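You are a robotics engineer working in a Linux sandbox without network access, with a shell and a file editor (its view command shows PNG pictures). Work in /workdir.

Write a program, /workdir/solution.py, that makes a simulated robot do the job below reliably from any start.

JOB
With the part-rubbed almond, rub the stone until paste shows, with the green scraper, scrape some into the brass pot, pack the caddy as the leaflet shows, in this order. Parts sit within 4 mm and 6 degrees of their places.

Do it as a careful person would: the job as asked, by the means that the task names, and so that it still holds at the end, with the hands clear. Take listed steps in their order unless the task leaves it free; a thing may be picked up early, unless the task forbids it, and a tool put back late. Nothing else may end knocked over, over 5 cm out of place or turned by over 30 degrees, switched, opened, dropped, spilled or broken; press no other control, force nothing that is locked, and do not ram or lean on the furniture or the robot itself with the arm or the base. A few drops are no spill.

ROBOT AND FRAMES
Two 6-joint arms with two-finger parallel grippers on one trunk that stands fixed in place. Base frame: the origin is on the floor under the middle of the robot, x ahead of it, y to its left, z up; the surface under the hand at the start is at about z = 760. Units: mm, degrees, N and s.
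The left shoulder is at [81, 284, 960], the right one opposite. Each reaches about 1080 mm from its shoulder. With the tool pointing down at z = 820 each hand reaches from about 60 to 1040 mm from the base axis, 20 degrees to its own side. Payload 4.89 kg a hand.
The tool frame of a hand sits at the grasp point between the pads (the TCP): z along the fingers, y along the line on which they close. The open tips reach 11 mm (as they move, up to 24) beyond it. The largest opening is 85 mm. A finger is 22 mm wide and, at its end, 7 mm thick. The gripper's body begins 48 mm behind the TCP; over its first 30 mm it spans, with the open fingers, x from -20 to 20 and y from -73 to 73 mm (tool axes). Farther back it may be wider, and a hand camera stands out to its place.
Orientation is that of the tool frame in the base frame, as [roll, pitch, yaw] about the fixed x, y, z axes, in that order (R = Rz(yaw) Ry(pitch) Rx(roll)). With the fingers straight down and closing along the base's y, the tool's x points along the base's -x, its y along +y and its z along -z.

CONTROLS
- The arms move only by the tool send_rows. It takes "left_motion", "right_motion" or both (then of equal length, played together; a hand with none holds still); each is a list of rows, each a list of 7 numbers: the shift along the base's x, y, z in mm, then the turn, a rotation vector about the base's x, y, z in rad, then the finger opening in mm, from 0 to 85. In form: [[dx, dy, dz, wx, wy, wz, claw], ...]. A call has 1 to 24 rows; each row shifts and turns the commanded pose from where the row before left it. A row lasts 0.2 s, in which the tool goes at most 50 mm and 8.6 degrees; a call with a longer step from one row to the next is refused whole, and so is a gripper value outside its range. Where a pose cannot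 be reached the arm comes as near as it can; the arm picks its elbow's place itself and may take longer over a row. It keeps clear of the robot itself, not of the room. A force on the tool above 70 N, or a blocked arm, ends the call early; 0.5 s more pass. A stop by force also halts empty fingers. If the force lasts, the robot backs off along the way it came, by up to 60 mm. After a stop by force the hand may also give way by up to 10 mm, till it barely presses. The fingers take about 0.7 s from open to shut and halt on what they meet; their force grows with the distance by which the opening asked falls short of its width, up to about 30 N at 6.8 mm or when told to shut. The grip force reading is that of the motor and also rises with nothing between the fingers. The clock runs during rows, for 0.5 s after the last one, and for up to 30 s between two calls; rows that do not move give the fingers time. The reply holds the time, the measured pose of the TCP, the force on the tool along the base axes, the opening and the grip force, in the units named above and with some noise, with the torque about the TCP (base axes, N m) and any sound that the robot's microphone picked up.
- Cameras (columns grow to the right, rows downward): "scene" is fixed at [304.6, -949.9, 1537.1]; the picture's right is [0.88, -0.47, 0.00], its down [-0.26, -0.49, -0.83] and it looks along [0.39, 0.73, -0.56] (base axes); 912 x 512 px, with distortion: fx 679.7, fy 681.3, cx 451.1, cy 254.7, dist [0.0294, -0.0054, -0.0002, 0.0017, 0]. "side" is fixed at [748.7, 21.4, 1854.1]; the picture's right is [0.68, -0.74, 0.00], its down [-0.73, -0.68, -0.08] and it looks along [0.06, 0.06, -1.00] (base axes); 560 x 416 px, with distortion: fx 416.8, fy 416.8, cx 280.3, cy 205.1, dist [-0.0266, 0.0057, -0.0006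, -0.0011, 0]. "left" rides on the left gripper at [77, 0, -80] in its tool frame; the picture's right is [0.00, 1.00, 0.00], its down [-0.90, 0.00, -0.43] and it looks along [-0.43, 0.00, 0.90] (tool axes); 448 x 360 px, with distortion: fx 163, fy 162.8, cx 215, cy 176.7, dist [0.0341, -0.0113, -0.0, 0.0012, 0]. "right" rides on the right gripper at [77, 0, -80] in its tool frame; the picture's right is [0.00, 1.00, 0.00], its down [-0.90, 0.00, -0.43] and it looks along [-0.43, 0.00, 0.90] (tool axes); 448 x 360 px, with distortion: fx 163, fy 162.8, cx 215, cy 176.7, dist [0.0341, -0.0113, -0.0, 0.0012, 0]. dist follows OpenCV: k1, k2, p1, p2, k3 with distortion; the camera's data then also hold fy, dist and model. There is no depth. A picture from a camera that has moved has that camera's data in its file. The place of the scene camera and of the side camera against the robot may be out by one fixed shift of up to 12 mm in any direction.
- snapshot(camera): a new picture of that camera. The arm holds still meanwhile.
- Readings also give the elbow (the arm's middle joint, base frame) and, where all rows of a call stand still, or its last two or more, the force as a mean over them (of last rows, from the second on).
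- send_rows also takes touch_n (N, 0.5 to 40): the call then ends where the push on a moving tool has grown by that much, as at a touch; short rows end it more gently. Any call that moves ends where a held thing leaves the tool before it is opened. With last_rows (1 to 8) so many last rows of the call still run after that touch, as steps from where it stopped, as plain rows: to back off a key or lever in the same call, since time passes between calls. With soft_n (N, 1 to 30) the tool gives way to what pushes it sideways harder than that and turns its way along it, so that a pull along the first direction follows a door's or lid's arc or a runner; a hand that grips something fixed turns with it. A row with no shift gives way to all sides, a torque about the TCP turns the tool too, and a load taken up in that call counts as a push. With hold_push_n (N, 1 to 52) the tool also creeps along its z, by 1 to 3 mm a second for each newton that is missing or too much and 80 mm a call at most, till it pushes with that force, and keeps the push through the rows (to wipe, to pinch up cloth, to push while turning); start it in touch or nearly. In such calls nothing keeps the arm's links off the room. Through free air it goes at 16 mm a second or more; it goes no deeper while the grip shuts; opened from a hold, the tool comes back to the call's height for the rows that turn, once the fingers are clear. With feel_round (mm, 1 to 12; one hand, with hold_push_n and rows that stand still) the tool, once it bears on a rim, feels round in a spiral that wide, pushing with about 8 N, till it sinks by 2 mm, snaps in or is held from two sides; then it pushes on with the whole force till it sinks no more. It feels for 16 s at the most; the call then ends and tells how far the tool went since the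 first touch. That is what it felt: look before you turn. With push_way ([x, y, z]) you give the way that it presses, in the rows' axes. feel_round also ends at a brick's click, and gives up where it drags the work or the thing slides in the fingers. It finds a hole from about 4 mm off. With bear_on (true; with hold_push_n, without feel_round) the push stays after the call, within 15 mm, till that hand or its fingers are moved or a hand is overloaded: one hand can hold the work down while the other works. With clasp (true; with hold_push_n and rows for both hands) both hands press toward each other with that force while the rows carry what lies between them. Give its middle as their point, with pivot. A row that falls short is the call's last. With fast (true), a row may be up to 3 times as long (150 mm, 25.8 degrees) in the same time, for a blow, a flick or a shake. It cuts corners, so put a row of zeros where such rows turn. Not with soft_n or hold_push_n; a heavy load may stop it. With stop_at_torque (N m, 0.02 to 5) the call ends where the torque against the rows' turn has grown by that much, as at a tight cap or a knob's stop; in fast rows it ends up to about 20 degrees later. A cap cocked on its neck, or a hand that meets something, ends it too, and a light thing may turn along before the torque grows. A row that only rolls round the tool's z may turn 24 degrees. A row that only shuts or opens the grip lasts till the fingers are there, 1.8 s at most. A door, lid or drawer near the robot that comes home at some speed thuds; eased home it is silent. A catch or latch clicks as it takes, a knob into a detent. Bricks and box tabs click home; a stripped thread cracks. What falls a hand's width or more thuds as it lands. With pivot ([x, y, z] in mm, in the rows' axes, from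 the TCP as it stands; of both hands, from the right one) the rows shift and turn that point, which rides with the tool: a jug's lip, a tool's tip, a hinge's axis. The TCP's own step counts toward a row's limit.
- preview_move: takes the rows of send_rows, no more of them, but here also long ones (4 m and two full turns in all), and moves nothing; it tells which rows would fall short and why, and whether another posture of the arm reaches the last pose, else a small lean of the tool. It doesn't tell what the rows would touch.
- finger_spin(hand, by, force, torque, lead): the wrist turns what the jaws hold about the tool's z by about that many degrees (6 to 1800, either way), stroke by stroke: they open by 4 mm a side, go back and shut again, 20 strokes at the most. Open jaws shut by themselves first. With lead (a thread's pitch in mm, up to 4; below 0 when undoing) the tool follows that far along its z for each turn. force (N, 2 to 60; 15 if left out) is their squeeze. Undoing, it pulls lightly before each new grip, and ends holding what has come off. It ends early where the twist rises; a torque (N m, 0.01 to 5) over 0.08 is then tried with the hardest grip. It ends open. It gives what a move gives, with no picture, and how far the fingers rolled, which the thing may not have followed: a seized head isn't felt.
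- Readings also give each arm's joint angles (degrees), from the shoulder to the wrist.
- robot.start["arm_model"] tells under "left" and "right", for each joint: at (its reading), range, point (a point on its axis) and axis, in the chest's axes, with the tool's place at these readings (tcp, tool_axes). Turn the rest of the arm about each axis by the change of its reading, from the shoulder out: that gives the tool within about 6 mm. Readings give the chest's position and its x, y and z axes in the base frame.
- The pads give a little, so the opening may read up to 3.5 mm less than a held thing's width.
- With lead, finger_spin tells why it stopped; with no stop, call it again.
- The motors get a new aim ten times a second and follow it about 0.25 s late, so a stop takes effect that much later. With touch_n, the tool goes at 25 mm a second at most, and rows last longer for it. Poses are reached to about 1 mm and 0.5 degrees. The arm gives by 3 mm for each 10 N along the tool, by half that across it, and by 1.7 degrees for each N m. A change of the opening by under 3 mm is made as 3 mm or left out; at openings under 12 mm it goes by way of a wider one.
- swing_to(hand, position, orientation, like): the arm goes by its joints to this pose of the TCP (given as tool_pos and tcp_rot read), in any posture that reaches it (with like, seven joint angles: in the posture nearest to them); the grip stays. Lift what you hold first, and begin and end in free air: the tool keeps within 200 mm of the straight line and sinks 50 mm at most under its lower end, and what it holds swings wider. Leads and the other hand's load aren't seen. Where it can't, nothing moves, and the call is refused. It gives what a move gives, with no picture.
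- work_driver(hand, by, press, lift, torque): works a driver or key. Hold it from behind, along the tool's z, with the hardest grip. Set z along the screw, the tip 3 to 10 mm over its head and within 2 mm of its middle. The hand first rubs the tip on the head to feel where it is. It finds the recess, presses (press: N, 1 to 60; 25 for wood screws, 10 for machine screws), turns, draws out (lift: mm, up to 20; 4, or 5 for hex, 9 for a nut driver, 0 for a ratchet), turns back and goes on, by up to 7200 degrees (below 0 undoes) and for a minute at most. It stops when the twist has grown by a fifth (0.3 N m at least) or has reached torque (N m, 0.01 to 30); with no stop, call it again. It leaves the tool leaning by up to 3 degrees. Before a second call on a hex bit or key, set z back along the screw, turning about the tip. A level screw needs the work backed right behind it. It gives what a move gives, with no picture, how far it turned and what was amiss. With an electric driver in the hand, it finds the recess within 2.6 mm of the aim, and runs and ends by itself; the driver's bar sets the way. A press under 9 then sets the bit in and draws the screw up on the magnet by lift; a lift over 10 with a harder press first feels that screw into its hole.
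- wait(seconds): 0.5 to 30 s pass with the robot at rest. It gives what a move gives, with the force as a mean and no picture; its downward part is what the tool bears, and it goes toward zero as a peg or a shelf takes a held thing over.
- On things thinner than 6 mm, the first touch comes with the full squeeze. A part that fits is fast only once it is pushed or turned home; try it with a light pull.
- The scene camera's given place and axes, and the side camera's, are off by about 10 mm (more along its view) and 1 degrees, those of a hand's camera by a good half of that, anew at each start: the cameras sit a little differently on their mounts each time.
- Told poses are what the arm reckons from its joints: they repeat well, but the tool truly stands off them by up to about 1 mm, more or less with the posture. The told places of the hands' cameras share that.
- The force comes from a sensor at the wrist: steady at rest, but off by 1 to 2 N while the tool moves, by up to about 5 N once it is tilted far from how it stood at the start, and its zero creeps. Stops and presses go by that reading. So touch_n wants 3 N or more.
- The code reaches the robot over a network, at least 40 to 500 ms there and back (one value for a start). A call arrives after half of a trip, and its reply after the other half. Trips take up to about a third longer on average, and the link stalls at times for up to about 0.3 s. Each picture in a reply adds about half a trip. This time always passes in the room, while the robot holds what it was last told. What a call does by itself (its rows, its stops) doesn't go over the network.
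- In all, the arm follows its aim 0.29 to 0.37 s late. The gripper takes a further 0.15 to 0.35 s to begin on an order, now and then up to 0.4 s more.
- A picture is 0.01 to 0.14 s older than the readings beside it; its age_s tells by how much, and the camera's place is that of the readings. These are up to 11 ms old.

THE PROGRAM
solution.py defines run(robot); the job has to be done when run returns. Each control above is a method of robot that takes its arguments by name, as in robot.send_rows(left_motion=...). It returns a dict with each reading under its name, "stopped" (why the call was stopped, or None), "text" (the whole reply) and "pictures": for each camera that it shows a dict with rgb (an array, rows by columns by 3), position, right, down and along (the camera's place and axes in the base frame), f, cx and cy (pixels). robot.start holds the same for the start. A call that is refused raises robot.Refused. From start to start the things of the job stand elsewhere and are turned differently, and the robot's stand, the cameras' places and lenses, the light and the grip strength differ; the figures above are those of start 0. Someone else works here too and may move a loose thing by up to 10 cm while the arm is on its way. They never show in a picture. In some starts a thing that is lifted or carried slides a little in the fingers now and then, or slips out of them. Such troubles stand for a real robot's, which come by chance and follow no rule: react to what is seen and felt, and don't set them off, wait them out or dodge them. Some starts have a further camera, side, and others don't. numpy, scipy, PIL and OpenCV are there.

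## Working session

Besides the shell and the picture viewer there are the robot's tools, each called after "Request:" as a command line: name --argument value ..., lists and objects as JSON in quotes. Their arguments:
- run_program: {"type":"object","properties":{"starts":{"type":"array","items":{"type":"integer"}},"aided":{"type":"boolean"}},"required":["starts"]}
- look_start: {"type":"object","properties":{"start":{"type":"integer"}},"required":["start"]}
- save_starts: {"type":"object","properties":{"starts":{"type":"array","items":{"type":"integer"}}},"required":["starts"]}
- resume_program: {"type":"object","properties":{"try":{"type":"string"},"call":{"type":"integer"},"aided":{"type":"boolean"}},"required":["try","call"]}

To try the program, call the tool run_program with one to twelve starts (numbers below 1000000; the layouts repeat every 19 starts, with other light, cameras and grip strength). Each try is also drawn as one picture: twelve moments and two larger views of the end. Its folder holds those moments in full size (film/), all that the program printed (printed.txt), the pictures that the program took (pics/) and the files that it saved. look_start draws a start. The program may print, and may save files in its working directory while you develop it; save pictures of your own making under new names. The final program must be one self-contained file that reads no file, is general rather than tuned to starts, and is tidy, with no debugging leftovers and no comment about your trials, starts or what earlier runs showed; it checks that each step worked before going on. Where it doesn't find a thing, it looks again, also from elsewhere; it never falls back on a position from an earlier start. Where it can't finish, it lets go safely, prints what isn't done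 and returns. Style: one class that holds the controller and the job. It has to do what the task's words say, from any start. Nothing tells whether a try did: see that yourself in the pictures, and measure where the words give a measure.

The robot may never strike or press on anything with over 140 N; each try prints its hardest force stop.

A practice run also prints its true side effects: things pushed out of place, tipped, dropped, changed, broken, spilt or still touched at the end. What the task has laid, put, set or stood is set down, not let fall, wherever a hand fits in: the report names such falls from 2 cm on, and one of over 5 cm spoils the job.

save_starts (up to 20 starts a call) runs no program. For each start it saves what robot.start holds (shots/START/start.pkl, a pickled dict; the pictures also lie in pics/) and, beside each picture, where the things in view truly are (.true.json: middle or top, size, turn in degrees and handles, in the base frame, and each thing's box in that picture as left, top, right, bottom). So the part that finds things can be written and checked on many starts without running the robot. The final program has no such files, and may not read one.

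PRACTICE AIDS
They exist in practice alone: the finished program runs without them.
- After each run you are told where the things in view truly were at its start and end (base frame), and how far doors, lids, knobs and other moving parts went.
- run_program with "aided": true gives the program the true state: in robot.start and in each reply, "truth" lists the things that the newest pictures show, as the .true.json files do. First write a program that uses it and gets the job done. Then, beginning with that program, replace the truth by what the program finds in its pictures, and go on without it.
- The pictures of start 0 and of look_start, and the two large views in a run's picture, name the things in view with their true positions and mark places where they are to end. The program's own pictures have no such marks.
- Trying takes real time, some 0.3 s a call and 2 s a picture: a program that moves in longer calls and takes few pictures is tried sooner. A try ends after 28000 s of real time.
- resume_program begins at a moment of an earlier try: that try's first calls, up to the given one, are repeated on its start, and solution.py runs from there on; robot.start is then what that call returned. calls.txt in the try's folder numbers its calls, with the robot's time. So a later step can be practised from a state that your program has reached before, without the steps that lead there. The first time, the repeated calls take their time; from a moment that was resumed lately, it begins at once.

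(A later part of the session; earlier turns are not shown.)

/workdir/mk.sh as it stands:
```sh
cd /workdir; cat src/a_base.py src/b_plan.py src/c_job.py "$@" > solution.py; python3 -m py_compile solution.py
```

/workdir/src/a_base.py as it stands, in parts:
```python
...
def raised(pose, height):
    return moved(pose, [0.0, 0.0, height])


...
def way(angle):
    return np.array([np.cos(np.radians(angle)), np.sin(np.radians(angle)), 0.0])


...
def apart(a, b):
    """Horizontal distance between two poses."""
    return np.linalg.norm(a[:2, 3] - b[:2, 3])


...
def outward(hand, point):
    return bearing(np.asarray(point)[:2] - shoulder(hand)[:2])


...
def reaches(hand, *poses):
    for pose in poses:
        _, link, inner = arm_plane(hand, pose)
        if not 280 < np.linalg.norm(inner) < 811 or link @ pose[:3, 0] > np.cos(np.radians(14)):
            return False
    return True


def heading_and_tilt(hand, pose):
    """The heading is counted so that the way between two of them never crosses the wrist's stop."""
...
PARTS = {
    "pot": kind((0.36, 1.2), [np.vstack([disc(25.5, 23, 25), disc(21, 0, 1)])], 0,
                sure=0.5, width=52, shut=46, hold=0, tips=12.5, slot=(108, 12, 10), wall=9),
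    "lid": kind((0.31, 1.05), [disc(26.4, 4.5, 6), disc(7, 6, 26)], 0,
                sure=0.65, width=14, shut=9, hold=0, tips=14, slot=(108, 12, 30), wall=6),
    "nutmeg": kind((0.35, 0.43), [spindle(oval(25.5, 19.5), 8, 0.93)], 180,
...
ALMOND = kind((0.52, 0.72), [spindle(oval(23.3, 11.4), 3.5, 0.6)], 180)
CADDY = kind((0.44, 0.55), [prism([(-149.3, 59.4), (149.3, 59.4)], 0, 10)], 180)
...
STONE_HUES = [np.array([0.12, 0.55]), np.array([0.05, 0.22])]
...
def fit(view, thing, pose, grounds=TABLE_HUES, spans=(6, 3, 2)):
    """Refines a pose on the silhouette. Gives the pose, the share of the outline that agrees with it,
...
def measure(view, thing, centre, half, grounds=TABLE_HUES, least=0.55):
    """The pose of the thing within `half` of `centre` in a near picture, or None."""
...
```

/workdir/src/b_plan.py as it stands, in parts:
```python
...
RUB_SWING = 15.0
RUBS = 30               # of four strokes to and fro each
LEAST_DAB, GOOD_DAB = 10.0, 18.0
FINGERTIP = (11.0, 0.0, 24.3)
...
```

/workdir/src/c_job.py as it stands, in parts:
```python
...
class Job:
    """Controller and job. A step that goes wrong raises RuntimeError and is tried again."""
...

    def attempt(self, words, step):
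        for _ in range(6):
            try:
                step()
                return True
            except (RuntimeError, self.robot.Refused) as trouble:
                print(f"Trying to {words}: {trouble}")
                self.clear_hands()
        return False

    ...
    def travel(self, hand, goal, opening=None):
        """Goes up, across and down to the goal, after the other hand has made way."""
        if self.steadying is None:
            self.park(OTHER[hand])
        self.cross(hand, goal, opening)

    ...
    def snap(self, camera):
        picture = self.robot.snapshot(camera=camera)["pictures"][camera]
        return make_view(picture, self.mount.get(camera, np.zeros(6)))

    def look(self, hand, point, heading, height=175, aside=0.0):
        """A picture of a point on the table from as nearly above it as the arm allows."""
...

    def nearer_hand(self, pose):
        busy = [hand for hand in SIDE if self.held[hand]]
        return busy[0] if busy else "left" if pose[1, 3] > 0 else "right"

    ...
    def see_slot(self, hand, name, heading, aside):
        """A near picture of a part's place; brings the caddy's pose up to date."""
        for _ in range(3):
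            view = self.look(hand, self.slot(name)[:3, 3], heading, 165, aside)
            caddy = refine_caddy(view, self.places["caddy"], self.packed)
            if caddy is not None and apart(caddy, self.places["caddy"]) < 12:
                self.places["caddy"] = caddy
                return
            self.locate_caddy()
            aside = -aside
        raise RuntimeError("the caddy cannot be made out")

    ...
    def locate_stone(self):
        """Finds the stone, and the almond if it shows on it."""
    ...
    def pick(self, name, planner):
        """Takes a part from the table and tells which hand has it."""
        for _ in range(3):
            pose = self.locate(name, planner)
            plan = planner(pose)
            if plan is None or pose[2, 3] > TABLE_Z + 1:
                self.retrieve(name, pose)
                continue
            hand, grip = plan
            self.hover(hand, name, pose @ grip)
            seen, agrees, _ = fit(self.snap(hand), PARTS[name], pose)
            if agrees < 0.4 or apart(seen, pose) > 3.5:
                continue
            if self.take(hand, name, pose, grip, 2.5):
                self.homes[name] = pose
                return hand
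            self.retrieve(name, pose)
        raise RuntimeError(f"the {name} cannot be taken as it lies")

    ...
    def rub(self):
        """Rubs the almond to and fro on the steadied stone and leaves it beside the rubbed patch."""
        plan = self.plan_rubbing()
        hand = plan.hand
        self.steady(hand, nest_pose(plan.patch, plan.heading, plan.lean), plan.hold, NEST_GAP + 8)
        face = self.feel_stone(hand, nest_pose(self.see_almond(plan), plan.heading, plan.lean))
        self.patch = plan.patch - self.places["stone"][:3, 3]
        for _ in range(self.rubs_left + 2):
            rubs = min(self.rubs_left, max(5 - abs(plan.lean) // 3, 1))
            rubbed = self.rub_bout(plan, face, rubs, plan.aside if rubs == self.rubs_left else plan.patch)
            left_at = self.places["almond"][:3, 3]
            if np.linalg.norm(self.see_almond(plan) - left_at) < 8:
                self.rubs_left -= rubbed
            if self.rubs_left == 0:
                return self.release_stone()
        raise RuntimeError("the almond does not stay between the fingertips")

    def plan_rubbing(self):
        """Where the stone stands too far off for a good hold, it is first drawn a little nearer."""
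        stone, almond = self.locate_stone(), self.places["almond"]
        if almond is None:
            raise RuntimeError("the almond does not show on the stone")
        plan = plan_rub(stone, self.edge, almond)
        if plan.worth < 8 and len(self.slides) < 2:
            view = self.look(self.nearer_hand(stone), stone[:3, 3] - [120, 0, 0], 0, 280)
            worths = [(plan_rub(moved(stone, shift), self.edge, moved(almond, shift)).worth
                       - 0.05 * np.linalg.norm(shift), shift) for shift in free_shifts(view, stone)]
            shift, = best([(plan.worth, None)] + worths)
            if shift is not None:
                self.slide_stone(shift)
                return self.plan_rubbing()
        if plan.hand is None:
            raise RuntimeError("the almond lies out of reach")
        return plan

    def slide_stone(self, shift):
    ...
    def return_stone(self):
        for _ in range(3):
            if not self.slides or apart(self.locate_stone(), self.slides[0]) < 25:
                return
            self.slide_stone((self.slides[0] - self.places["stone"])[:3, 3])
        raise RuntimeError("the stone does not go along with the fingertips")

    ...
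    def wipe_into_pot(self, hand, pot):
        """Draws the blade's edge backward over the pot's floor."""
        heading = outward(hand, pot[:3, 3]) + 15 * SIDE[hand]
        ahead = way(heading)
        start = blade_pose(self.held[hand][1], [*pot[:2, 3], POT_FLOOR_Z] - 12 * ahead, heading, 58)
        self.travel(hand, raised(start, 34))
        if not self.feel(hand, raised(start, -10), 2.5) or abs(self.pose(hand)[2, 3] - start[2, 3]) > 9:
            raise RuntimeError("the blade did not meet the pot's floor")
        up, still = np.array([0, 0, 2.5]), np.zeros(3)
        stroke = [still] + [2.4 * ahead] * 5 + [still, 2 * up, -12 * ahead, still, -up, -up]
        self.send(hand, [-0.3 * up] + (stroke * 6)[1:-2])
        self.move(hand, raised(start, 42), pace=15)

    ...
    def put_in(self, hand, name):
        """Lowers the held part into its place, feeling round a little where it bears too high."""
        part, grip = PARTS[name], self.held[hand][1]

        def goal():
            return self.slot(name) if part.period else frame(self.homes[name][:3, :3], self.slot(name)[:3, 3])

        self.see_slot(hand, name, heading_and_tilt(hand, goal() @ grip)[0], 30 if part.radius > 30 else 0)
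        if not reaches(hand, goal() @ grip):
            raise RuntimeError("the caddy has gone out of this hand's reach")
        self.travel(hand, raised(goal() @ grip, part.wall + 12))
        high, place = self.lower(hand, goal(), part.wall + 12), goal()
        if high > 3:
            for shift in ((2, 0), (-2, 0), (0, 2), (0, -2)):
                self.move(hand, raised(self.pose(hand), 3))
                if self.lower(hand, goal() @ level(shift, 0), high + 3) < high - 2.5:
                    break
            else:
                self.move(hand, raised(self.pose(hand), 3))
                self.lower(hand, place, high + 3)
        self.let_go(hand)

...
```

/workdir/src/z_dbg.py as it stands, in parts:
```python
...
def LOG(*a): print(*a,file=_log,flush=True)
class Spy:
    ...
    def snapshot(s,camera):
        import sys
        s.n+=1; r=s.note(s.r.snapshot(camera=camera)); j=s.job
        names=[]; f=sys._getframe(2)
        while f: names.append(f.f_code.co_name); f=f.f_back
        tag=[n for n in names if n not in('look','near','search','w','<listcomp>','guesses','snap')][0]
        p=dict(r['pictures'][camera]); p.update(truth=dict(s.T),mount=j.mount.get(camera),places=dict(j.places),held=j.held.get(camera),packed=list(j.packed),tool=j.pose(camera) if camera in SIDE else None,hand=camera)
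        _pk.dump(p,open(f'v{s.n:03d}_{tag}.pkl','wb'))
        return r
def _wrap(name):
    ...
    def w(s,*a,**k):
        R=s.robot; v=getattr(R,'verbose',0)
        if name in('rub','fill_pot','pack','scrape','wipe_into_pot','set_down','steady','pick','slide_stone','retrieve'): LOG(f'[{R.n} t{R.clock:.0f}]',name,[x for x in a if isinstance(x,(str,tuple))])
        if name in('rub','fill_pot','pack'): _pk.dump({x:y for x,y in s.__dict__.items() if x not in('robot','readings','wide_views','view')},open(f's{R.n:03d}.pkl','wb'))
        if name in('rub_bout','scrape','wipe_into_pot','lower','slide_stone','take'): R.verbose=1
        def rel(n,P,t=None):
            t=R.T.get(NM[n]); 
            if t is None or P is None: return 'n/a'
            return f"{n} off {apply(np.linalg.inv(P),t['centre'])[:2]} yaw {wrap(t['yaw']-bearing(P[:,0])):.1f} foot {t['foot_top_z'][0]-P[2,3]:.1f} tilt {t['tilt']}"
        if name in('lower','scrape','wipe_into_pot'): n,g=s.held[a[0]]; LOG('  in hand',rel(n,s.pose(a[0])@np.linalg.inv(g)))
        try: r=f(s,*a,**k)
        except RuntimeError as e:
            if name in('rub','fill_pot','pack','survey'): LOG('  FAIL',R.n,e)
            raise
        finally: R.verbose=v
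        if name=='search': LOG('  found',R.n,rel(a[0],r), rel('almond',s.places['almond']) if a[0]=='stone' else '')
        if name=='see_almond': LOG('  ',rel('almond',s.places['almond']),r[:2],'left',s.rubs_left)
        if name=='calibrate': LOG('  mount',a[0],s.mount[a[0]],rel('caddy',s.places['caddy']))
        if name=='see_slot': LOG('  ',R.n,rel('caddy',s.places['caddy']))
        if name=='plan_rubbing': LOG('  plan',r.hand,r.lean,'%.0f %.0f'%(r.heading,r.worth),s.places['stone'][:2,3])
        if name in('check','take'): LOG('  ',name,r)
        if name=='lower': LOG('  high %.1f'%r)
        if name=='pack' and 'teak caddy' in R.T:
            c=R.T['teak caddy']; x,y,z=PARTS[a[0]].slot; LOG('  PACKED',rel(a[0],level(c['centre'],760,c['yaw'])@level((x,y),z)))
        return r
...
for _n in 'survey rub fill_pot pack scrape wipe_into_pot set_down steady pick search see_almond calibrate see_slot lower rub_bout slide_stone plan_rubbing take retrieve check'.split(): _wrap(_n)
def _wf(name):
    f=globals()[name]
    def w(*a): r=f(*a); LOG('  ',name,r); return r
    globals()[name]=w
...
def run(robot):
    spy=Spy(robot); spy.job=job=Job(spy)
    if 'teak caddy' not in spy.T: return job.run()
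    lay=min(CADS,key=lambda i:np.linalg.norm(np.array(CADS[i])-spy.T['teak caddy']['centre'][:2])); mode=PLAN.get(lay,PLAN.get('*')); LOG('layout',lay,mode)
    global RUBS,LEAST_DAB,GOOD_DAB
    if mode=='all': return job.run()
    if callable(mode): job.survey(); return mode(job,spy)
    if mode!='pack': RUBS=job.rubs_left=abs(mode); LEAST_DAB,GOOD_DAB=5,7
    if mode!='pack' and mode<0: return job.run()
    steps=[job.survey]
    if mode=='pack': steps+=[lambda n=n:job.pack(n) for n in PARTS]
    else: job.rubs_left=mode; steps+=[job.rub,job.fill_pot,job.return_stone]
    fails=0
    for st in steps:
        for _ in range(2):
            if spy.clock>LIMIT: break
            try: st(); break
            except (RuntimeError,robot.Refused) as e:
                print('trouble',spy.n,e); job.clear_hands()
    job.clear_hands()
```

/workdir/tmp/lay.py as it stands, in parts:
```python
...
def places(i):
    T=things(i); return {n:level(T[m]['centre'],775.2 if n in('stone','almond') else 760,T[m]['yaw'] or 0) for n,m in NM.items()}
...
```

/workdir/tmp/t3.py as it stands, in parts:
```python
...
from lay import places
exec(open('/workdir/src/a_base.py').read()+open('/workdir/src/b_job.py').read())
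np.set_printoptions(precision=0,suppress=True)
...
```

View /workdir/tmp/o.png

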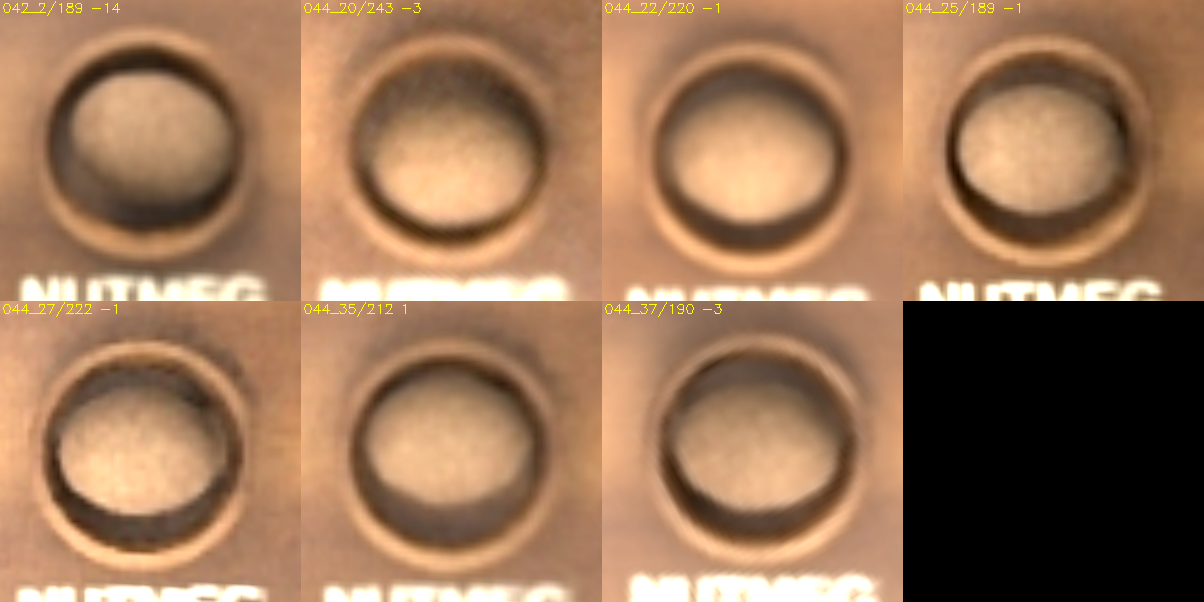

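```bash
cd /workdir && cat > tmp/sub.py <<'E'
A,B,C,D=['/workdir/src/'+x for x in('a_base.py','b_plan.py','c_job.py','z_dbg.py')]
def sub(f,a,b):
    s=open(f).read(); assert s.count(a)==1,(f,a,s.count(a)); open(f,'w').write(s.replace(a,b))
E
cd tmp; python3 - <<'E'
from sub import *
sub(B,'''RUBS = 30               # of four strokes to and fro each
''','''RUBS, LEAST_RUBS = 40, 10       # of four strokes to and fro each
''')
sub(C,'''            seen, agrees, _ = fit(self.snap(hand), PARTS[name], pose)
            if agrees < 0.4 or apart(seen, pose) > 3.5:
                continue
''','''            if not self.still_there(hand, PARTS[name], pose, 0.4):
                continue
''')
sub(C,'''    def nearer_hand(self, pose):
''','''    def still_there(self, hand, thing, pose, least):
        """A last look from where the hand is, since someone may have moved the thing while it was on its way."""
        seen, agrees, _ = fit(self.snap(hand), thing, pose)
        return agrees > least and apart(seen, pose) < 3.5

    def nearer_hand(self, pose):
''')
sub(C,'''        self.travel(hand, raised(start, 34))
''','''        self.travel(hand, raised(start, 34))
        if not self.still_there(hand, PARTS["pot"], pot, 0.15):
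            return
''')
sub(C,'''        self.see_slot(hand, name, heading_and_tilt(hand, goal() @ grip)[0], 30 if part.radius > 30 else 0)
        if not reaches(hand, goal() @ grip):
            raise RuntimeError("the caddy has gone out of this hand's reach")
        self.travel(hand, raised(goal() @ grip, part.wall + 12))
''','''        for _ in range(3):
            self.see_slot(hand, name, heading_and_tilt(hand, goal() @ grip)[0], 30 if part.radius > 30 else 0)
            if not reaches(hand, goal() @ grip):
                raise RuntimeError("the caddy has gone out of this hand's reach")
            self.travel(hand, raised(goal() @ grip, part.wall + 12))
            if self.still_there(hand, CADDY, self.places["caddy"], 0.08):
                break
''')
sub(C,'''        plan = self.plan_rubbing()
        hand = plan.hand
''','''        plan = self.plan_rubbing()
        if plan is None:
            if RUBS - self.rubs_left < LEAST_RUBS:
                raise RuntimeError("the almond does not lie within reach on the stone")
            self.rubs_left = 0      # the scraper will show whether that was enough
            return
        hand = plan.hand
''')
sub(C,'''        """Where the stone stands too far off for a good hold, it is first drawn a little nearer."""
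        stone, almond = self.locate_stone(), self.places["almond"]
        if almond is None:
            raise RuntimeError("the almond does not show on the stone")
''','''        """A plan, or None. Where the stone stands too far off for a good hold, it is first drawn a little nearer."""
        stone = self.locate_stone()
        for swing in (50, -50):
            if self.places["almond"] is None:
                hand = self.nearer_hand(stone)
                view = self.look(hand, stone[:3, 3], outward(hand, stone[:3, 3]) + swing, 150)
                self.places["almond"] = measure(view, ALMOND, stone, 50, STONE_HUES, 0.4)
        almond = self.places["almond"]
        if almond is None:
            return None
''')
sub(C,'''        if plan.hand is None:
            raise RuntimeError("the almond lies out of reach")
        return plan
''','''        return plan if plan.hand else None
''')
sub(C,'self.slides[0]) < 25','self.slides[0]) < 15')
sub(C,'''    def attempt(self, words, step):
        for _ in range(6):''','''    def attempt(self, words, step):
        for _ in range(8):''')
sub(D,"if name=='plan_rubbing':","if name=='plan_rubbing' and r:")
sub(D,"def _wf(name):","""def _still(s,hand,thing,pose,least):
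    seen,agrees,_=fit(s.snap(hand),thing,pose); ok=agrees>least and apart(seen,pose)<3.5
    LOG('   still',ok,[n for n in PARTS if PARTS[n] is thing] or 'caddy',s.held[hand] and s.held[hand][0],'%.2f %.1f'%(agrees,apart(seen,pose))); return ok
Job.still_there=_still
def _wf(name):""")
sub(D,"'guesses','snap')","'guesses','snap','_still')")
sub(D,"global RUBS,LEAST_DAB,GOOD_DAB","global RUBS,LEAST_DAB,GOOD_DAB,LEAST_RUBS")
sub(D,"LEAST_DAB,GOOD_DAB=5,7","LEAST_DAB,GOOD_DAB,LEAST_RUBS=4,6,2")
E
cd ..; cat > src/z_plan.py <<'E'
PLAN={'*':-4,1:-24}; LIMIT=600
E
sh mk.sh src/z_dbg.py src/z_plan.py
```

```text
(no output)
```

Request:
run_program --starts '[38,39,40,42,43,45,47,48,49,50]' --aided true

```text
start 38: the program ran to its end; ended at 566 s after 266 calls; force stops 0; side effects: none; picture: runs/046_start38/film.png
truly, at the start (base frame, mm): part-rubbed almond middle [961.0, 70.0, 779.0], turned 171.0 degrees; rubbing stone middle [958.0, 85.0, 769.0], turned -67.0 degrees; green scraper middle [708.0, 241.0, 767.0], turned 0.0 degrees; brass pot middle [893.0, -111.0, 773.0], turned -72.0 degrees; teak caddy middle [707.0, 11.0, 769.0], turned -106.0 degrees; face-pack spatula middle [695.0, -299.0, 764.0], turned 83.0 degrees; sandalwood stick middle [670.0, 304.0, 768.0], turned 15.0 degrees; turmeric root middle [709.0, 370.0, 767.0], turned 26.0 degrees; nutmeg middle [697.0, 415.0, 769.0], turned -7.0 degrees; pot lid middle [798.0, -243.0, 773.0], turned -61.0 degrees; almond middle [832.0, 394.0, 764.0], turned 33.0 degrees
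truly, at the end (base frame, mm): part-rubbed almond middle [963.0, 106.0, 779.0], turned 173.0 degrees; rubbing stone middle [955.0, 83.0, 769.0], turned -68.0 degrees; green scraper middle [730.0, 85.0, 777.0], turned -106.0 degrees; brass pot middle [689.0, -97.0, 783.0], turned -72.0 degrees; teak caddy middle [707.0, 11.0, 769.0], turned -106.0 degrees; face-pack spatula middle [766.0, 71.0, 774.0], turned -105.0 degrees; sandalwood stick middle [697.0, 112.0, 778.0], turned -106.0 degrees; turmeric root middle [670.0, 17.0, 777.0], turned -105.0 degrees; nutmeg middle [724.0, -36.0, 779.0], turned -107.0 degrees; pot lid middle [689.0, -97.0, 803.0], turned -61.0 degrees
Done.

start 39: the program ran to its end; ended at 1427 s after 839 calls; force stops 1, the hardest at 70 N; side effects: none; picture: runs/046_start39/film.png
truly, at the start (base frame, mm): part-rubbed almond middle [973.0, 1.0, 779.0], turned 157.0 degrees; rubbing stone middle [974.0, 16.0, 769.0], turned -81.0 degrees; green scraper middle [736.0, 148.0, 767.0], turned -174.0 degrees; brass pot middle [899.0, -197.0, 773.0], turned -91.0 degrees; teak caddy middle [758.0, -52.0, 769.0], turned -90.0 degrees; face-pack spatula middle [769.0, -372.0, 764.0], turned 163.0 degrees; sandalwood stick middle [716.0, 233.0, 768.0], turned -10.0 degrees; turmeric root middle [742.0, 297.0, 767.0], turned 19.0 degrees; nutmeg middle [722.0, 349.0, 769.0], turned 7.0 degrees; pot lid middle [848.0, -283.0, 773.0], turned -81.0 degrees; almond middle [856.0, 332.0, 764.0], turned 36.0 degrees; almond middle [867.0, 185.0, 764.0], turned -44.0 degrees; almond middle [895.0, 253.0, 768.0], turned 111.0 degrees; wide steel bowl middle [910.0, 251.0, 776.0], turned -84.0 degrees; almond middle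 [911.0, 267.0, 768.0], turned 86.0 degrees; almond middle [912.0, 237.0, 768.0], turned -64.0 degrees
truly, at the end (base frame, mm): part-rubbed almond middle [1000.0, -32.0, 766.0], turned 101.0 degrees; rubbing stone middle [972.0, 21.0, 769.0], turned -64.0 degrees; green scraper middle [653.0, 67.0, 777.0], turned -72.0 degrees; brass pot middle [719.0, -107.0, 783.0], turned -118.0 degrees; teak caddy middle [675.0, -9.0, 769.0], turned -72.0 degrees; face-pack spatula middle [690.0, 77.0, 774.0], turned -72.0 degrees; sandalwood stick middle [610.0, 71.0, 778.0], turned -72.0 degrees; turmeric root middle [640.0, -23.0, 777.0], turned -71.0 degrees; nutmeg middle [713.0, -37.0, 779.0], turned -74.0 degrees; pot lid middle [719.0, -108.0, 803.0], turned -81.0 degrees
Trying to rub the stone: the almond does not lie as it was left
Trying to rub the stone: the fingertips stand on top of the almond
Trying to rub the stone: the almond does not lie as it was left
Trying to rub the stone: the fingertips stand on top of the almond
Trying to rub the stone: the almond does not lie as it was left
Trying to rub the stone: the stone's face is not where it should be
Trying to rub the stone: the almond does not lie as it was left
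Trying to scrape paste into the pot: the blade did not meet the pot's floor
Done.

start 40: the program ran to its end; ended at 445 s after 246 calls; force stops 0; side effects: none; picture: runs/046_start40/film.png
truly, at the start (base frame, mm): part-rubbed almond middle [874.0, -19.0, 779.0], turned -175.0 degrees; rubbing stone middle [868.0, -6.0, 769.0], turned -53.0 degrees; green scraper middle [632.0, 135.0, 767.0], turned -14.0 degrees; brass pot middle [783.0, -191.0, 773.0], turned -80.0 degrees; teak caddy middle [608.0, -102.0, 769.0], turned 71.0 degrees; face-pack spatula middle [721.0, -397.0, 764.0], turned -4.0 degrees; sandalwood stick middle [646.0, 201.0, 768.0], turned 11.0 degrees; turmeric root middle [590.0, 239.0, 767.0], turned 23.0 degrees; nutmeg middle [620.0, 295.0, 769.0], turned -27.0 degrees; pot lid middle [687.0, -313.0, 773.0], turned -86.0 degrees; almond middle [732.0, 291.0, 764.0], turned 37.0 degrees; almond middle [771.0, 212.0, 768.0], turned 112.0 degrees; almond middle [744.0, 143.0, 764.0], turned -43.0 degrees; wide steel bowl middle [787.0, 210.0, 776.0], turned -83.0 degrees; almond middle [788.0, 226.0, 768.0], turned 87.0 degrees; almond middle [789.0, 196.0, 768.0], turned -63.0 degrees
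truly, at the end (base frame, mm): part-rubbed almond middle [875.0, -41.0, 779.0], turned -171.0 degrees; rubbing stone middle [869.0, -7.0, 769.0], turned -53.0 degrees; green scraper middle [581.0, -174.0, 777.0], turned 71.0 degrees; brass pot middle [631.0, 5.0, 783.0], turned -80.0 degrees; teak caddy middle [608.0, -102.0, 769.0], turned 71.0 degrees; face-pack spatula middle [544.0, -158.0, 774.0], turned 71.0 degrees; sandalwood stick middle [611.0, -205.0, 778.0], turned 71.0 degrees; turmeric root middle [644.0, -109.0, 777.0], turned 71.0 degrees; nutmeg middle [594.0, -56.0, 779.0], turned 70.0 degrees; pot lid middle [631.0, 6.0, 803.0], turned -86.0 degrees; hand mirror middle [744.0, 532.0, 766.0], turned -75.0 degrees
Done.

start 42: the program ran to its end; ended at 510 s after 280 calls; force stops 0; side effects: none; picture: runs/046_start42/film.png
truly, at the start (base frame, mm): part-rubbed almond middle [884.0, -7.0, 779.0], turned 166.0 degrees; rubbing stone middle [882.0, 8.0, 769.0], turned -72.0 degrees; green scraper middle [600.0, 193.0, 767.0], turned -10.0 degrees; brass pot middle [818.0, -152.0, 773.0], turned -70.0 degrees; teak caddy middle [613.0, -37.0, 769.0], turned -70.0 degrees; face-pack spatula middle [710.0, -356.0, 764.0], turned 107.0 degrees; sandalwood stick middle [592.0, 259.0, 768.0], turned 7.0 degrees; turmeric root middle [630.0, 319.0, 767.0], turned 33.0 degrees; nutmeg middle [639.0, 373.0, 769.0], turned 23.0 degrees; pot lid middle [661.0, -251.0, 773.0], turned -91.0 degrees; almond middle [745.0, 349.0, 764.0], turned 34.0 degrees; almond middle [780.0, 269.0, 768.0], turned 109.0 degrees; almond middle [749.0, 202.0, 764.0], turned -46.0 degrees; wide steel bowl middle [795.0, 266.0, 776.0],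 turned -86.0 degrees; almond middle [797.0, 282.0, 768.0], turned 84.0 degrees; almond middle [796.0, 252.0, 768.0], turned -66.0 degrees
truly, at the end (base frame, mm): part-rubbed almond middle [878.0, -25.0, 779.0], turned 169.0 degrees; rubbing stone middle [880.0, 10.0, 769.0], turned -72.0 degrees; green scraper middle [589.0, 37.0, 777.0], turned -71.0 degrees; brass pot middle [660.0, -134.0, 783.0], turned -71.0 degrees; teak caddy middle [613.0, -37.0, 769.0], turned -70.0 degrees; face-pack spatula middle [626.0, 47.0, 774.0], turned -70.0 degrees; sandalwood stick middle [546.0, 41.0, 778.0], turned -71.0 degrees; turmeric root middle [579.0, -54.0, 777.0], turned -71.0 degrees; nutmeg middle [653.0, -66.0, 779.0], turned -68.0 degrees; pot lid middle [660.0, -134.0, 803.0], turned -92.0 degrees; hand mirror middle [768.0, 590.0, 766.0], turned -78.0 degrees; almond middle [745.0, 349.0, 764.0], turned 34.0 degrees
Done.

start 43: the program ran to its end; ended at 695 s after 352 calls; force stops 0; side effects: none; picture: runs/046_start43/film.png
truly, at the start (base frame, mm): part-rubbed almond middle [900.0, -175.0, 779.0], turned 122.0 degrees; rubbing stone middle [908.0, -164.0, 769.0], turned -116.0 degrees; green scraper middle [720.0, 11.0, 767.0], turned 1.0 degrees; brass pot middle [804.0, -362.0, 773.0], turned -68.0 degrees; teak caddy middle [628.0, -182.0, 769.0], turned 105.0 degrees; face-pack spatula middle [598.0, -519.0, 764.0], turned 154.0 degrees; sandalwood stick middle [699.0, 73.0, 768.0], turned -21.0 degrees; turmeric root middle [741.0, 134.0, 767.0], turned 7.0 degrees; nutmeg middle [696.0, 188.0, 769.0], turned -30.0 degrees; pot lid middle [688.0, -416.0, 773.0], turned -111.0 degrees; almond middle [813.0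, 14.0, 764.0], turned -56.0 degrees; almond middle [833.0, 160.0, 764.0], turned 24.0 degrees; almond middle [855.0, 75.0, 768.0], turned 99.0 degrees; wide steel bowl middle [870.0, 70.0, 776.0], turned -96.0 degrees; almond middle [868.0, 56.0, 768.0], turned -76.0 degrees; almond middle [874.0, 86.0, 768.0], turned 74.0 degrees
truly, at the end (base frame, mm): part-rubbed almond middle [882.0, -192.0, 779.0], turned 125.0 degrees; rubbing stone middle [909.0, -165.0, 769.0], turned -116.0 degrees; green scraper middle [722.0, 11.0, 767.0], turned 1.0 degrees; brass pot middle [588.0, -80.0, 783.0], turned -69.0 degrees; teak caddy middle [628.0, -182.0, 769.0], turned 105.0 degrees; face-pack spatula middle [598.0, -519.0, 764.0], turned 154.0 degrees; sandalwood stick middle [699.0, 73.0, 768.0], turned -21.0 degrees; turmeric root middle [741.0, 134.0, 767.0], turned 7.0 degrees; nutmeg middle [696.0, 188.0, 769.0], turned -30.0 degrees; pot lid middle [665.0, -226.0, 789.0], turned -114.0 degrees; right table drawer middle [644.0, -500.0, 645.0], slid to 0.0 (shut 0.0, open 300.0); teaspoon middle [814.0, -588.0, 767.0], turned -10.0 degrees; small steel bowl middle [817.0, -457.0, 775.0], turned -96.0 degrees; lid middle [851.0, -677.0, 800.0], turned -96.0 degrees; little glass jar middle [851.0, -677.0, 781.0], turned -96.0 degrees
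truly, parts that move: right table drawer slides from 0 (shut) to 300 (open) mm: 0 at the start, 0 to 0 on the way, 0 at the end; kitchen scale tare button slides from 0 (shut) to 2 (open) mm: -0 at the start, -0 to -0 on the way, -0 at the end; left table drawer slides from 0 (shut) to 300 (open) mm: 0 at the start, 0 to 0 on the way, 0 at the end
Trying to pack the lid: the lid slipped out of the fingers
Trying to pack the lid: the lid slipped out of the fingers
Trying to pack the lid: the lid is not to be seen
Trying to pack the lid: the lid is not to be seen
Trying to pack the lid: the lid is not to be seen
Trying to pack the lid: the lid is not to be seen
Trying to pack the lid: the lid is not to be seen
Trying to pack the lid: the lid is not to be seen
Not done: pack the lid, pack the nutmeg, pack the turmeric, pack the sandalwood, pack the scraper, pack the spatula

start 45: the program ran to its end; ended at 571 s after 285 calls; force stops 0; side effects: none; picture: runs/046_start45/film.png
truly, at the start (base frame, mm): part-rubbed almond middle [909.0, -246.0, 779.0], turned 129.0 degrees; rubbing stone middle [916.0, -234.0, 769.0], turned -109.0 degrees; green scraper middle [667.0, 4.0, 767.0], turned -3.0 degrees; brass pot middle [844.0, -373.0, 773.0], turned -104.0 degrees; teak caddy middle [655.0, -200.0, 769.0], turned -127.0 degrees; face-pack spatula middle [645.0, -519.0, 764.0], turned -169.0 degrees; sandalwood stick middle [694.0, 57.0, 768.0], turned 150.0 degrees; turmeric root middle [708.0, 131.0, 767.0], turned 19.0 degrees; nutmeg middle [736.0, 189.0, 769.0], turned -18.0 degrees; pot lid middle [703.0, -422.0, 773.0], turned -95.0 degrees; almond middle [854.0, 142.0, 764.0], turned 24.0 degrees; almond middle [833.0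, -4.0, 764.0], turned -56.0 degrees; almond middle [875.0, 57.0, 768.0], turned 99.0 degrees; wide steel bowl middle [890.0, 52.0, 776.0], turned -96.0 degrees; almond middle [894.0, 67.0, 768.0], turned 74.0 degrees; almond middle [888.0, 38.0, 768.0], turned -76.0 degrees
truly, at the end (base frame, mm): part-rubbed almond middle [893.0, -262.0, 779.0], turned 132.0 degrees; rubbing stone middle [918.0, -236.0, 769.0], turned -110.0 degrees; green scraper middle [704.0, -139.0, 777.0], turned -127.0 degrees; brass pot middle [600.0, -294.0, 783.0], turned -102.0 degrees; teak caddy middle [655.0, -200.0, 769.0], turned -127.0 degrees; face-pack spatula middle [731.0, -166.0, 774.0], turned -127.0 degrees; sandalwood stick middle [682.0, -102.0, 778.0], turned 53.0 degrees; turmeric root middle [624.0, -181.0, 777.0], turned -127.0 degrees; nutmeg middle [654.0, -250.0, 779.0], turned -127.0 degrees; pot lid middle [600.0, -293.0, 803.0], turned -95.0 degrees; right table drawer middle [658.0, -516.0, 645.0], slid to 0.0 (shut 0.0, open 300.0); small steel bowl middle [831.0, -475.0, 775.0], turned -96.0 degrees; teaspoon middle [827.0, -606.0, 767.0], turned -10.0 degrees
truly, parts that move: right table drawer slides from 0 (shut) to 300 (open) mm: 0 at the start, 0 to 0 on the way, 0 at the end
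Done.

start 47: the program ran to its end; ended at 653 s after 285 calls; force stops 0; side effects: none; picture: runs/046_start47/film.png
truly, at the start (base frame, mm): part-rubbed almond middle [919.0, -46.0, 779.0], turned 133.0 degrees; rubbing stone middle [925.0, -33.0, 769.0], turned -105.0 degrees; green scraper middle [709.0, 105.0, 767.0], turned 167.0 degrees; brass pot middle [870.0, -246.0, 773.0], turned -111.0 degrees; teak caddy middle [686.0, -113.0, 769.0], turned -89.0 degrees; face-pack spatula middle [744.0, -419.0, 764.0], turned -29.0 degrees; sandalwood stick middle [700.0, 181.0, 768.0], turned 14.0 degrees; turmeric root middle [737.0, 249.0, 767.0], turned -12.0 degrees; nutmeg middle [734.0, 316.0, 769.0], turned -8.0 degrees; pot lid middle [731.0, -322.0, 773.0], turned -83.0 degrees; small steel bowl middle [890.0, -336.0, 775.0], turned -89.0 degrees; right table drawer middle [723.0, -399.0, 645.0], slid to 0.0 (shut 0.0, open 300.0); fluted steel plate middle [927.0, -27.0, 771.0], turned -105.0 degrees; almond middle [830.0, 132.0, 764.0], turned -49.0 degrees; almond middle [833.0, 280.0, 764.0], turned 31.0 degrees; teaspoon middle [902.0, -465.0, 767.0], turned -3.0 degrees
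truly, at the end (base frame, mm): part-rubbed almond middle [902.0, -63.0, 779.0], turned 138.0 degrees; rubbing stone middle [925.0, -35.0, 769.0], turned -106.0 degrees; green scraper middle [687.0, -34.0, 777.0], turned -89.0 degrees; brass pot middle [701.0, -220.0, 783.0], turned -106.0 degrees; teak caddy middle [686.0, -113.0, 769.0], turned -89.0 degrees; face-pack spatula middle [726.0, -37.0, 774.0], turned -89.0 degrees; sandalwood stick middle [647.0, -17.0, 778.0], turned -89.0 degrees; turmeric root middle [649.0, -118.0, 777.0], turned -88.0 degrees; nutmeg middle [715.0, -153.0, 779.0], turned -91.0 degrees; pot lid middle [701.0, -221.0, 803.0], turned -83.0 degrees
truly, parts that move: right table drawer slides from 0 (shut) to 300 (open) mm: 0 at the start, 0 to 0 on the way, 0 at the end
Done.

start 48: the program ran to its end; ended at 485 s after 258 calls; force stops 0; side effects: none; picture: runs/046_start48/film.png
truly, at the start (base frame, mm): part-rubbed almond middle [846.0, -130.0, 779.0], turned 137.0 degrees; rubbing stone middle [851.0, -116.0, 769.0], turned -101.0 degrees; green scraper middle [667.0, 83.0, 767.0], turned -9.0 degrees; brass pot middle [816.0, -266.0, 773.0], turned -95.0 degrees; teak caddy middle [616.0, -126.0, 769.0], turned -111.0 degrees; face-pack spatula middle [676.0, -447.0, 764.0], turned 173.0 degrees; sandalwood stick middle [605.0, 152.0, 768.0], turned 31.0 degrees; turmeric root middle [657.0, 216.0, 767.0], turned -3.0 degrees; nutmeg middle [669.0, 285.0, 769.0], turned 5.0 degrees; pot lid middle [664.0, -343.0, 773.0], turned -95.0 degrees; small steel bowl middle [816.0, -368.0, 775.0], turned -90.0 degrees; almond middle [763.0, 100.0, 764.0], turned -50.0 degrees; almond middle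 [798.0, 165.0, 768.0], turned 105.0 degrees; almond middle [768.0, 248.0, 764.0], turned 30.0 degrees; wide steel bowl middle [813.0, 162.0, 776.0], turned -90.0 degrees; almond middle [814.0, 147.0, 768.0], turned -70.0 degrees
truly, at the end (base frame, mm): part-rubbed almond middle [831.0, -148.0, 779.0], turned 140.0 degrees; rubbing stone middle [853.0, -116.0, 769.0], turned -101.0 degrees; green scraper middle [645.0, -54.0, 777.0], turned -111.0 degrees; brass pot middle [588.0, -231.0, 783.0], turned -95.0 degrees; teak caddy middle [616.0, -126.0, 769.0], turned -111.0 degrees; face-pack spatula middle [681.0, -71.0, 774.0], turned -110.0 degrees; sandalwood stick middle [616.0, -23.0, 778.0], turned -111.0 degrees; turmeric root middle [580.0, -116.0, 777.0], turned -111.0 degrees; nutmeg middle [628.0, -173.0, 779.0], turned -111.0 degrees; pot lid middle [589.0, -231.0, 803.0], turned -101.0 degrees; right table drawer middle [648.0, -429.0, 645.0], slid to 0.0 (shut 0.0, open 300.0); hand mirror middle [807.0, 486.0, 766.0], turned -82.0 degrees; lid middle [871.0, -583.0, 800.0], turned -90.0 degrees
truly, parts that move: right table drawer slides from 0 (shut) to 300 (open) mm: 0 at the start, 0 to 0 on the way, 0 at the end
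Trying to pack the lid: the lid slipped out of the fingers
Done.

start 49: the program ran to its end; ended at 487 s after 245 calls; force stops 0; side effects: none; picture: runs/046_start49/film.png
truly, at the start (base frame, mm): part-rubbed almond middle [850.0, 43.0, 779.0], turned -173.0 degrees; rubbing stone middle [843.0, 56.0, 769.0], turned -51.0 degrees; green scraper middle [520.0, 149.0, 767.0], turned -153.0 degrees; brass pot middle [737.0, -158.0, 773.0], turned -104.0 degrees; teak caddy middle [603.0, -62.0, 769.0], turned -88.0 degrees; face-pack spatula middle [651.0, -345.0, 764.0], turned 8.0 degrees; sandalwood stick middle [560.0, 254.0, 768.0], turned -163.0 degrees; turmeric root middle [599.0, 316.0, 767.0], turned -17.0 degrees; nutmeg middle [592.0, 366.0, 769.0], turned -10.0 degrees; pot lid middle [688.0, -268.0, 773.0], turned -71.0 degrees; almond middle [689.0, 350.0, 764.0], turned 37.0 degrees; almond middle [701.0, 203.0, 764.0], turned -43.0 degrees; almond middle [728.0, 271.0, 768.0], turned 112.0 degrees; wide steel bowl middle [744.0, 270.0, 776.0], turned -83.0 degrees; almond middle [745.0, 286.0, 768.0], turned 87.0 degrees; almond middle [746.0, 256.0, 768.0], turned -63.0 degrees
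truly, at the end (base frame, mm): part-rubbed almond middle [855.0, 21.0, 779.0], turned -172.0 degrees; rubbing stone middle [845.0, 56.0, 769.0], turned -51.0 degrees; green scraper middle [603.0, 17.0, 777.0], turned -88.0 degrees; brass pot middle [619.0, -169.0, 783.0], turned -104.0 degrees; teak caddy middle [603.0, -62.0, 769.0], turned -88.0 degrees; face-pack spatula middle [642.0, 15.0, 774.0], turned -88.0 degrees; sandalwood stick middle [563.0, 33.0, 778.0], turned 92.0 degrees; turmeric root middle [567.0, -67.0, 777.0], turned -88.0 degrees; nutmeg middle [632.0, -100.0, 779.0], turned -91.0 degrees; pot lid middle [620.0, -169.0, 803.0], turned -71.0 degrees; hand mirror middle [701.0, 592.0, 766.0], turned -75.0 degrees; almond middle [689.0, 350.0, 764.0], turned 37.0 degrees
Done.

start 50: the program ran to its end; ended at 478 s after 259 calls; force stops 0; side effects: none; picture: runs/046_start50/film.png
truly, at the start (base frame, mm): part-rubbed almond middle [806.0, -218.0, 779.0], turned 145.0 degrees; rubbing stone middle [809.0, -204.0, 769.0], turned -93.0 degrees; green scraper middle [518.0, 16.0, 767.0], turned 95.0 degrees; brass pot middle [716.0, -367.0, 773.0], turned -85.0 degrees; teak caddy middle [561.0, -225.0, 769.0], turned -99.0 degrees; face-pack spatula middle [527.0, -519.0, 764.0], turned 95.0 degrees; sandalwood stick middle [608.0, 44.0, 768.0], turned 6.0 degrees; turmeric root middle [605.0, 128.0, 767.0], turned -15.0 degrees; nutmeg middle [582.0, 177.0, 769.0], turned 13.0 degrees; pot lid middle [620.0, -447.0, 773.0], turned -91.0 degrees; small steel bowl middle [735.0, -467.0, 775.0], turned -92.0 degrees; teaspoon middle [741.0, -597.0, 767.0], turned -6.0 degrees; almond middle [711.0, 151.0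, 764.0], turned 28.0 degrees; almond middle [700.0, 4.0, 764.0], turned -52.0 degrees; almond middle [737.0, 67.0, 768.0], turned 103.0 degrees; wide steel bowl middle [753.0, 63.0, 776.0], turned -92.0 degrees
truly, at the end (base frame, mm): part-rubbed almond middle [795.0, -236.0, 779.0], turned 147.0 degrees; rubbing stone middle [810.0, -204.0, 769.0], turned -93.0 degrees; green scraper middle [575.0, -149.0, 777.0], turned -98.0 degrees; brass pot middle [557.0, -334.0, 783.0], turned -84.0 degrees; teak caddy middle [561.0, -225.0, 769.0], turned -99.0 degrees; face-pack spatula middle [613.0, -157.0, 774.0], turned -98.0 degrees; sandalwood stick middle [538.0, -125.0, 778.0], turned -98.0 degrees; turmeric root middle [524.0, -224.0, 777.0], turned -98.0 degrees; nutmeg middle [582.0, -268.0, 779.0], turned -100.0 degrees; pot lid middle [556.0, -334.0, 803.0], turned -91.0 degrees; small steel bowl middle [735.0, -467.0, 775.0], turned -92.0 degrees; teaspoon middle [741.0, -597.0, 767.0], turned -6.0 degrees; lid middle [783.0, -683.0, 800.0], turned -92.0 degrees; little glass jar middle [783.0, -683.0, 781.0], turned -92.0 degrees; sponge middle [738.0, -842.0, 776.0]; hand mirror middle [758.0, 388.0, 766.0], turned -84.0 degrees
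Done.
```

```bash
cd /workdir; grep -v '^     ' runs/046_start39/log.txt | cut -c1-150 | sed -n '5,125p' | sed 's/ foot.*tilt 0//; s/almond off \[[^]]*\] yaw/a/' | uniq | awk '/^   a /{printf "%s;",$0; next}{print}' | cut -c1-900
```

```text
[21 t40] rub []
  found 24 stone off [5.3 0.5] yaw -81.0
[26 t53] slide_stone []
  found 32 stone off [1.8 1.2] yaw -82.0
  plan left 9 340 -5 [918.2  78.8]
[34 t79] steady ['left']
   a -4.0 [920.2  64.7] left 24;  !! 51 [] stopped in row 9 (left hand): the force on the tool passed its limit at 70 N (the readings are from after the stop); the commanded pose is 
   a -0.1 [934.2  60.6] left 24;   a -1.8 [933.3  66.3] left 24;  FAIL 85 the almond does not lie as it was left
[90 t173] rub []
  found 92 stone off [2.3 0.8] yaw -82.0
  plan left 15 349 -17 [919.7  79.2]
[94 t181] steady ['left']
   a -1.5 [955.4  55.5] left 22;   a -4.3 [959.3  65.2] left 22;   a -0.5 [956.2  65. ] left 21;   a 0.7 [953.5  65.4] left 20;  FAIL 143 the fingertips stand on top of the almond
  !! 144 [] stopped in row 2 (left hand): the held thing left the tool; the commanded pose is now the measured one
[150 t266] rub []
  found 152 stone off [1.8 1. ] yaw -82.0
  plan left 15 352 -17 [920.2  79. ]
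[154 t275] steady ['left']
   a -0.0 [953.4  65.1] left 19;   a -2.5 [955.8  67.3] left 19;  !! 182 [] stopped in row 3 (left hand): the held thing left the tool; the commanded pose is now the measured one
   a -2.5 [955.8  69.3] left 18;  !! 193 [] stopped in row 5 (left hand): the held thing left the tool; the commanded pose is now the measured one
   a -0.0 [953.6  64.7] left 18;   a -1.7 [952.2  67.5] left 18;   a -2.3 [949.4  67.8] left 17;  !! 230 [] stopped in row 6 (left hand): the held thing left the tool; the commanded pose is now the measured one
   a -1.1 [955.4  64.8] left 16;   a -1.8 [951.3  67.4] left 16;   a -1.8 [948.6  67.7] left 15;   a -1.8 [953.8  66.9] left 14;  !! 279 [] stopped in row 3 (left hand): the held thing left the tool; the commanded pose is now the measured one
   a -2.9 [955.8  66.4] left 13;   a -3.5 [956.2  67. ] left 13;   a -4.8 [963.4  65.8] left 12;   a -1.7 [961.3  65.7] left 12;   a -0.8 [962.   65.8] left 11;   a -2.8 [957.5  66.8] left 10;  FAIL 356 the almond does not lie as it was left
[361 t558] rub []
  found 363 stone off [2.4 1. ] yaw -83.0
  plan left 18 338 -23 [922.6  78. ]
[365 t566] steady ['left']
   a -3.2 [975.7  89.1] left 9;   a -3.0 [959.8  55.6] left 9;  FAIL 389 the fingertips stand on top of the almond
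[395 t619] rub []
  found 397 stone off [2.3 0.9] yaw -83.0
  plan left 18 340 -23 [923.7  78.1]
[399 t628] steady ['left']
   a -3.2 [960.9  54.5] left 8;   a -2.0 [964.5  55.8] left 8;   a -6.3 [960.5  57.5] left 7;   a -5.3 [960.8  56.8] left 6;   a -5.4 [960.1  57.1] left 5;  FAIL 467 the almond does not lie as it was left
[472 t740] rub []
  found 474 stone off [2.  0.5] yaw -83.0
  plan left 21 336 -29 [925.   77.5]
[476 t747] steady ['left']
   a -1.2 [979.  55.] left 4;  FAIL 484 the stone's face is not where it should be
[490 t777] rub []
  found 492 stone off [2.2 1. ] yaw -83.0
  plan left 21 340 -28 [924.8  77. ]
[494 t784] steady ['left']
   a -1.6 [979.6  56.1] left 4;  FAIL 515 the almond does not lie as it was left
[520 t830] rub []
  found 522 stone off [2.6 0.6] yaw -83.0
[524 t839] fill_pot []
  found 526 stone off [2.7 0.5] yaw -83.0
  found 531 pot off [-0.3  0.6] yaw -91.0 
[531 t854] pick ['scraper']
  found 533 scraper off [-0.8 -0.1] yaw -0.5 
   still True ['scraper'] None 0.92 0.6
   take True
[537 t864] scrape ['right']
  in hand scraper off [-0.8 -0.4] yaw -0.3
  found 540 stone off [ 4.  -0.9] yaw -83.0 n/a
[540 t868] steady ['right']
  found 559 pot off [0.  0.7] yaw -91.0 
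   paste_on_blade True
[559 t912] wipe_into_pot ['right']
  in hand scraper off [-3.3 -0.2] yaw 0.4 foot -41.7 tilt 36
   still False ['pot'] scraper 0.30 13.5
  found 563 pot off [0.1 0.6] yaw -86.0 
   paste_on_blade True
[563 t919] wipe_into_pot ['right']
  in hand scraper off [-3.7 -0.6] yaw -0.9 foot -42.1 tilt 37
   still False ['pot'] scraper 0.29 6.5
  found 567 pot off [0.1 0.4] yaw -93.0 
   paste_on_blade True
[567 t926] wipe_into_pot ['right']
  in hand scraper off [-4.4 -0.9] yaw -1.1 foot -42.6 tilt 37
   still False ['pot'] scraper 0.24 4.7
  found 571 pot off [0.7 1.3] yaw -119.0 
   paste_in_pot 0.0
[571 t933] scrape ['right']
  in hand scraper off [-4.4 -0.8] yaw -0.2 foot -40.1 tilt 35
  found 573 stone off [2.5 1.4] yaw -65.0 n/a
[573 t937] steady ['right']
  found 591 pot off [0.6 1.3] yaw -119.0 
   paste_on_blade False
   paste_in_pot 0.0
[591 t978] scrape ['right']
  in hand scraper off [-4.  -0.7] yaw -0.0 foot -38.4 tilt 34
  found 593 stone off [2.5 1.1] yaw -65.0 n/a
[593 t981] steady ['right']
  found 611 pot off [0.6 1.4] yaw -119.0 
   paste_on_blade True
[611 t1022] wipe_into_pot ['right']
  in hand scraper off [-4.8 -0.3] yaw -0.2 foot -38.7 tilt 34
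```

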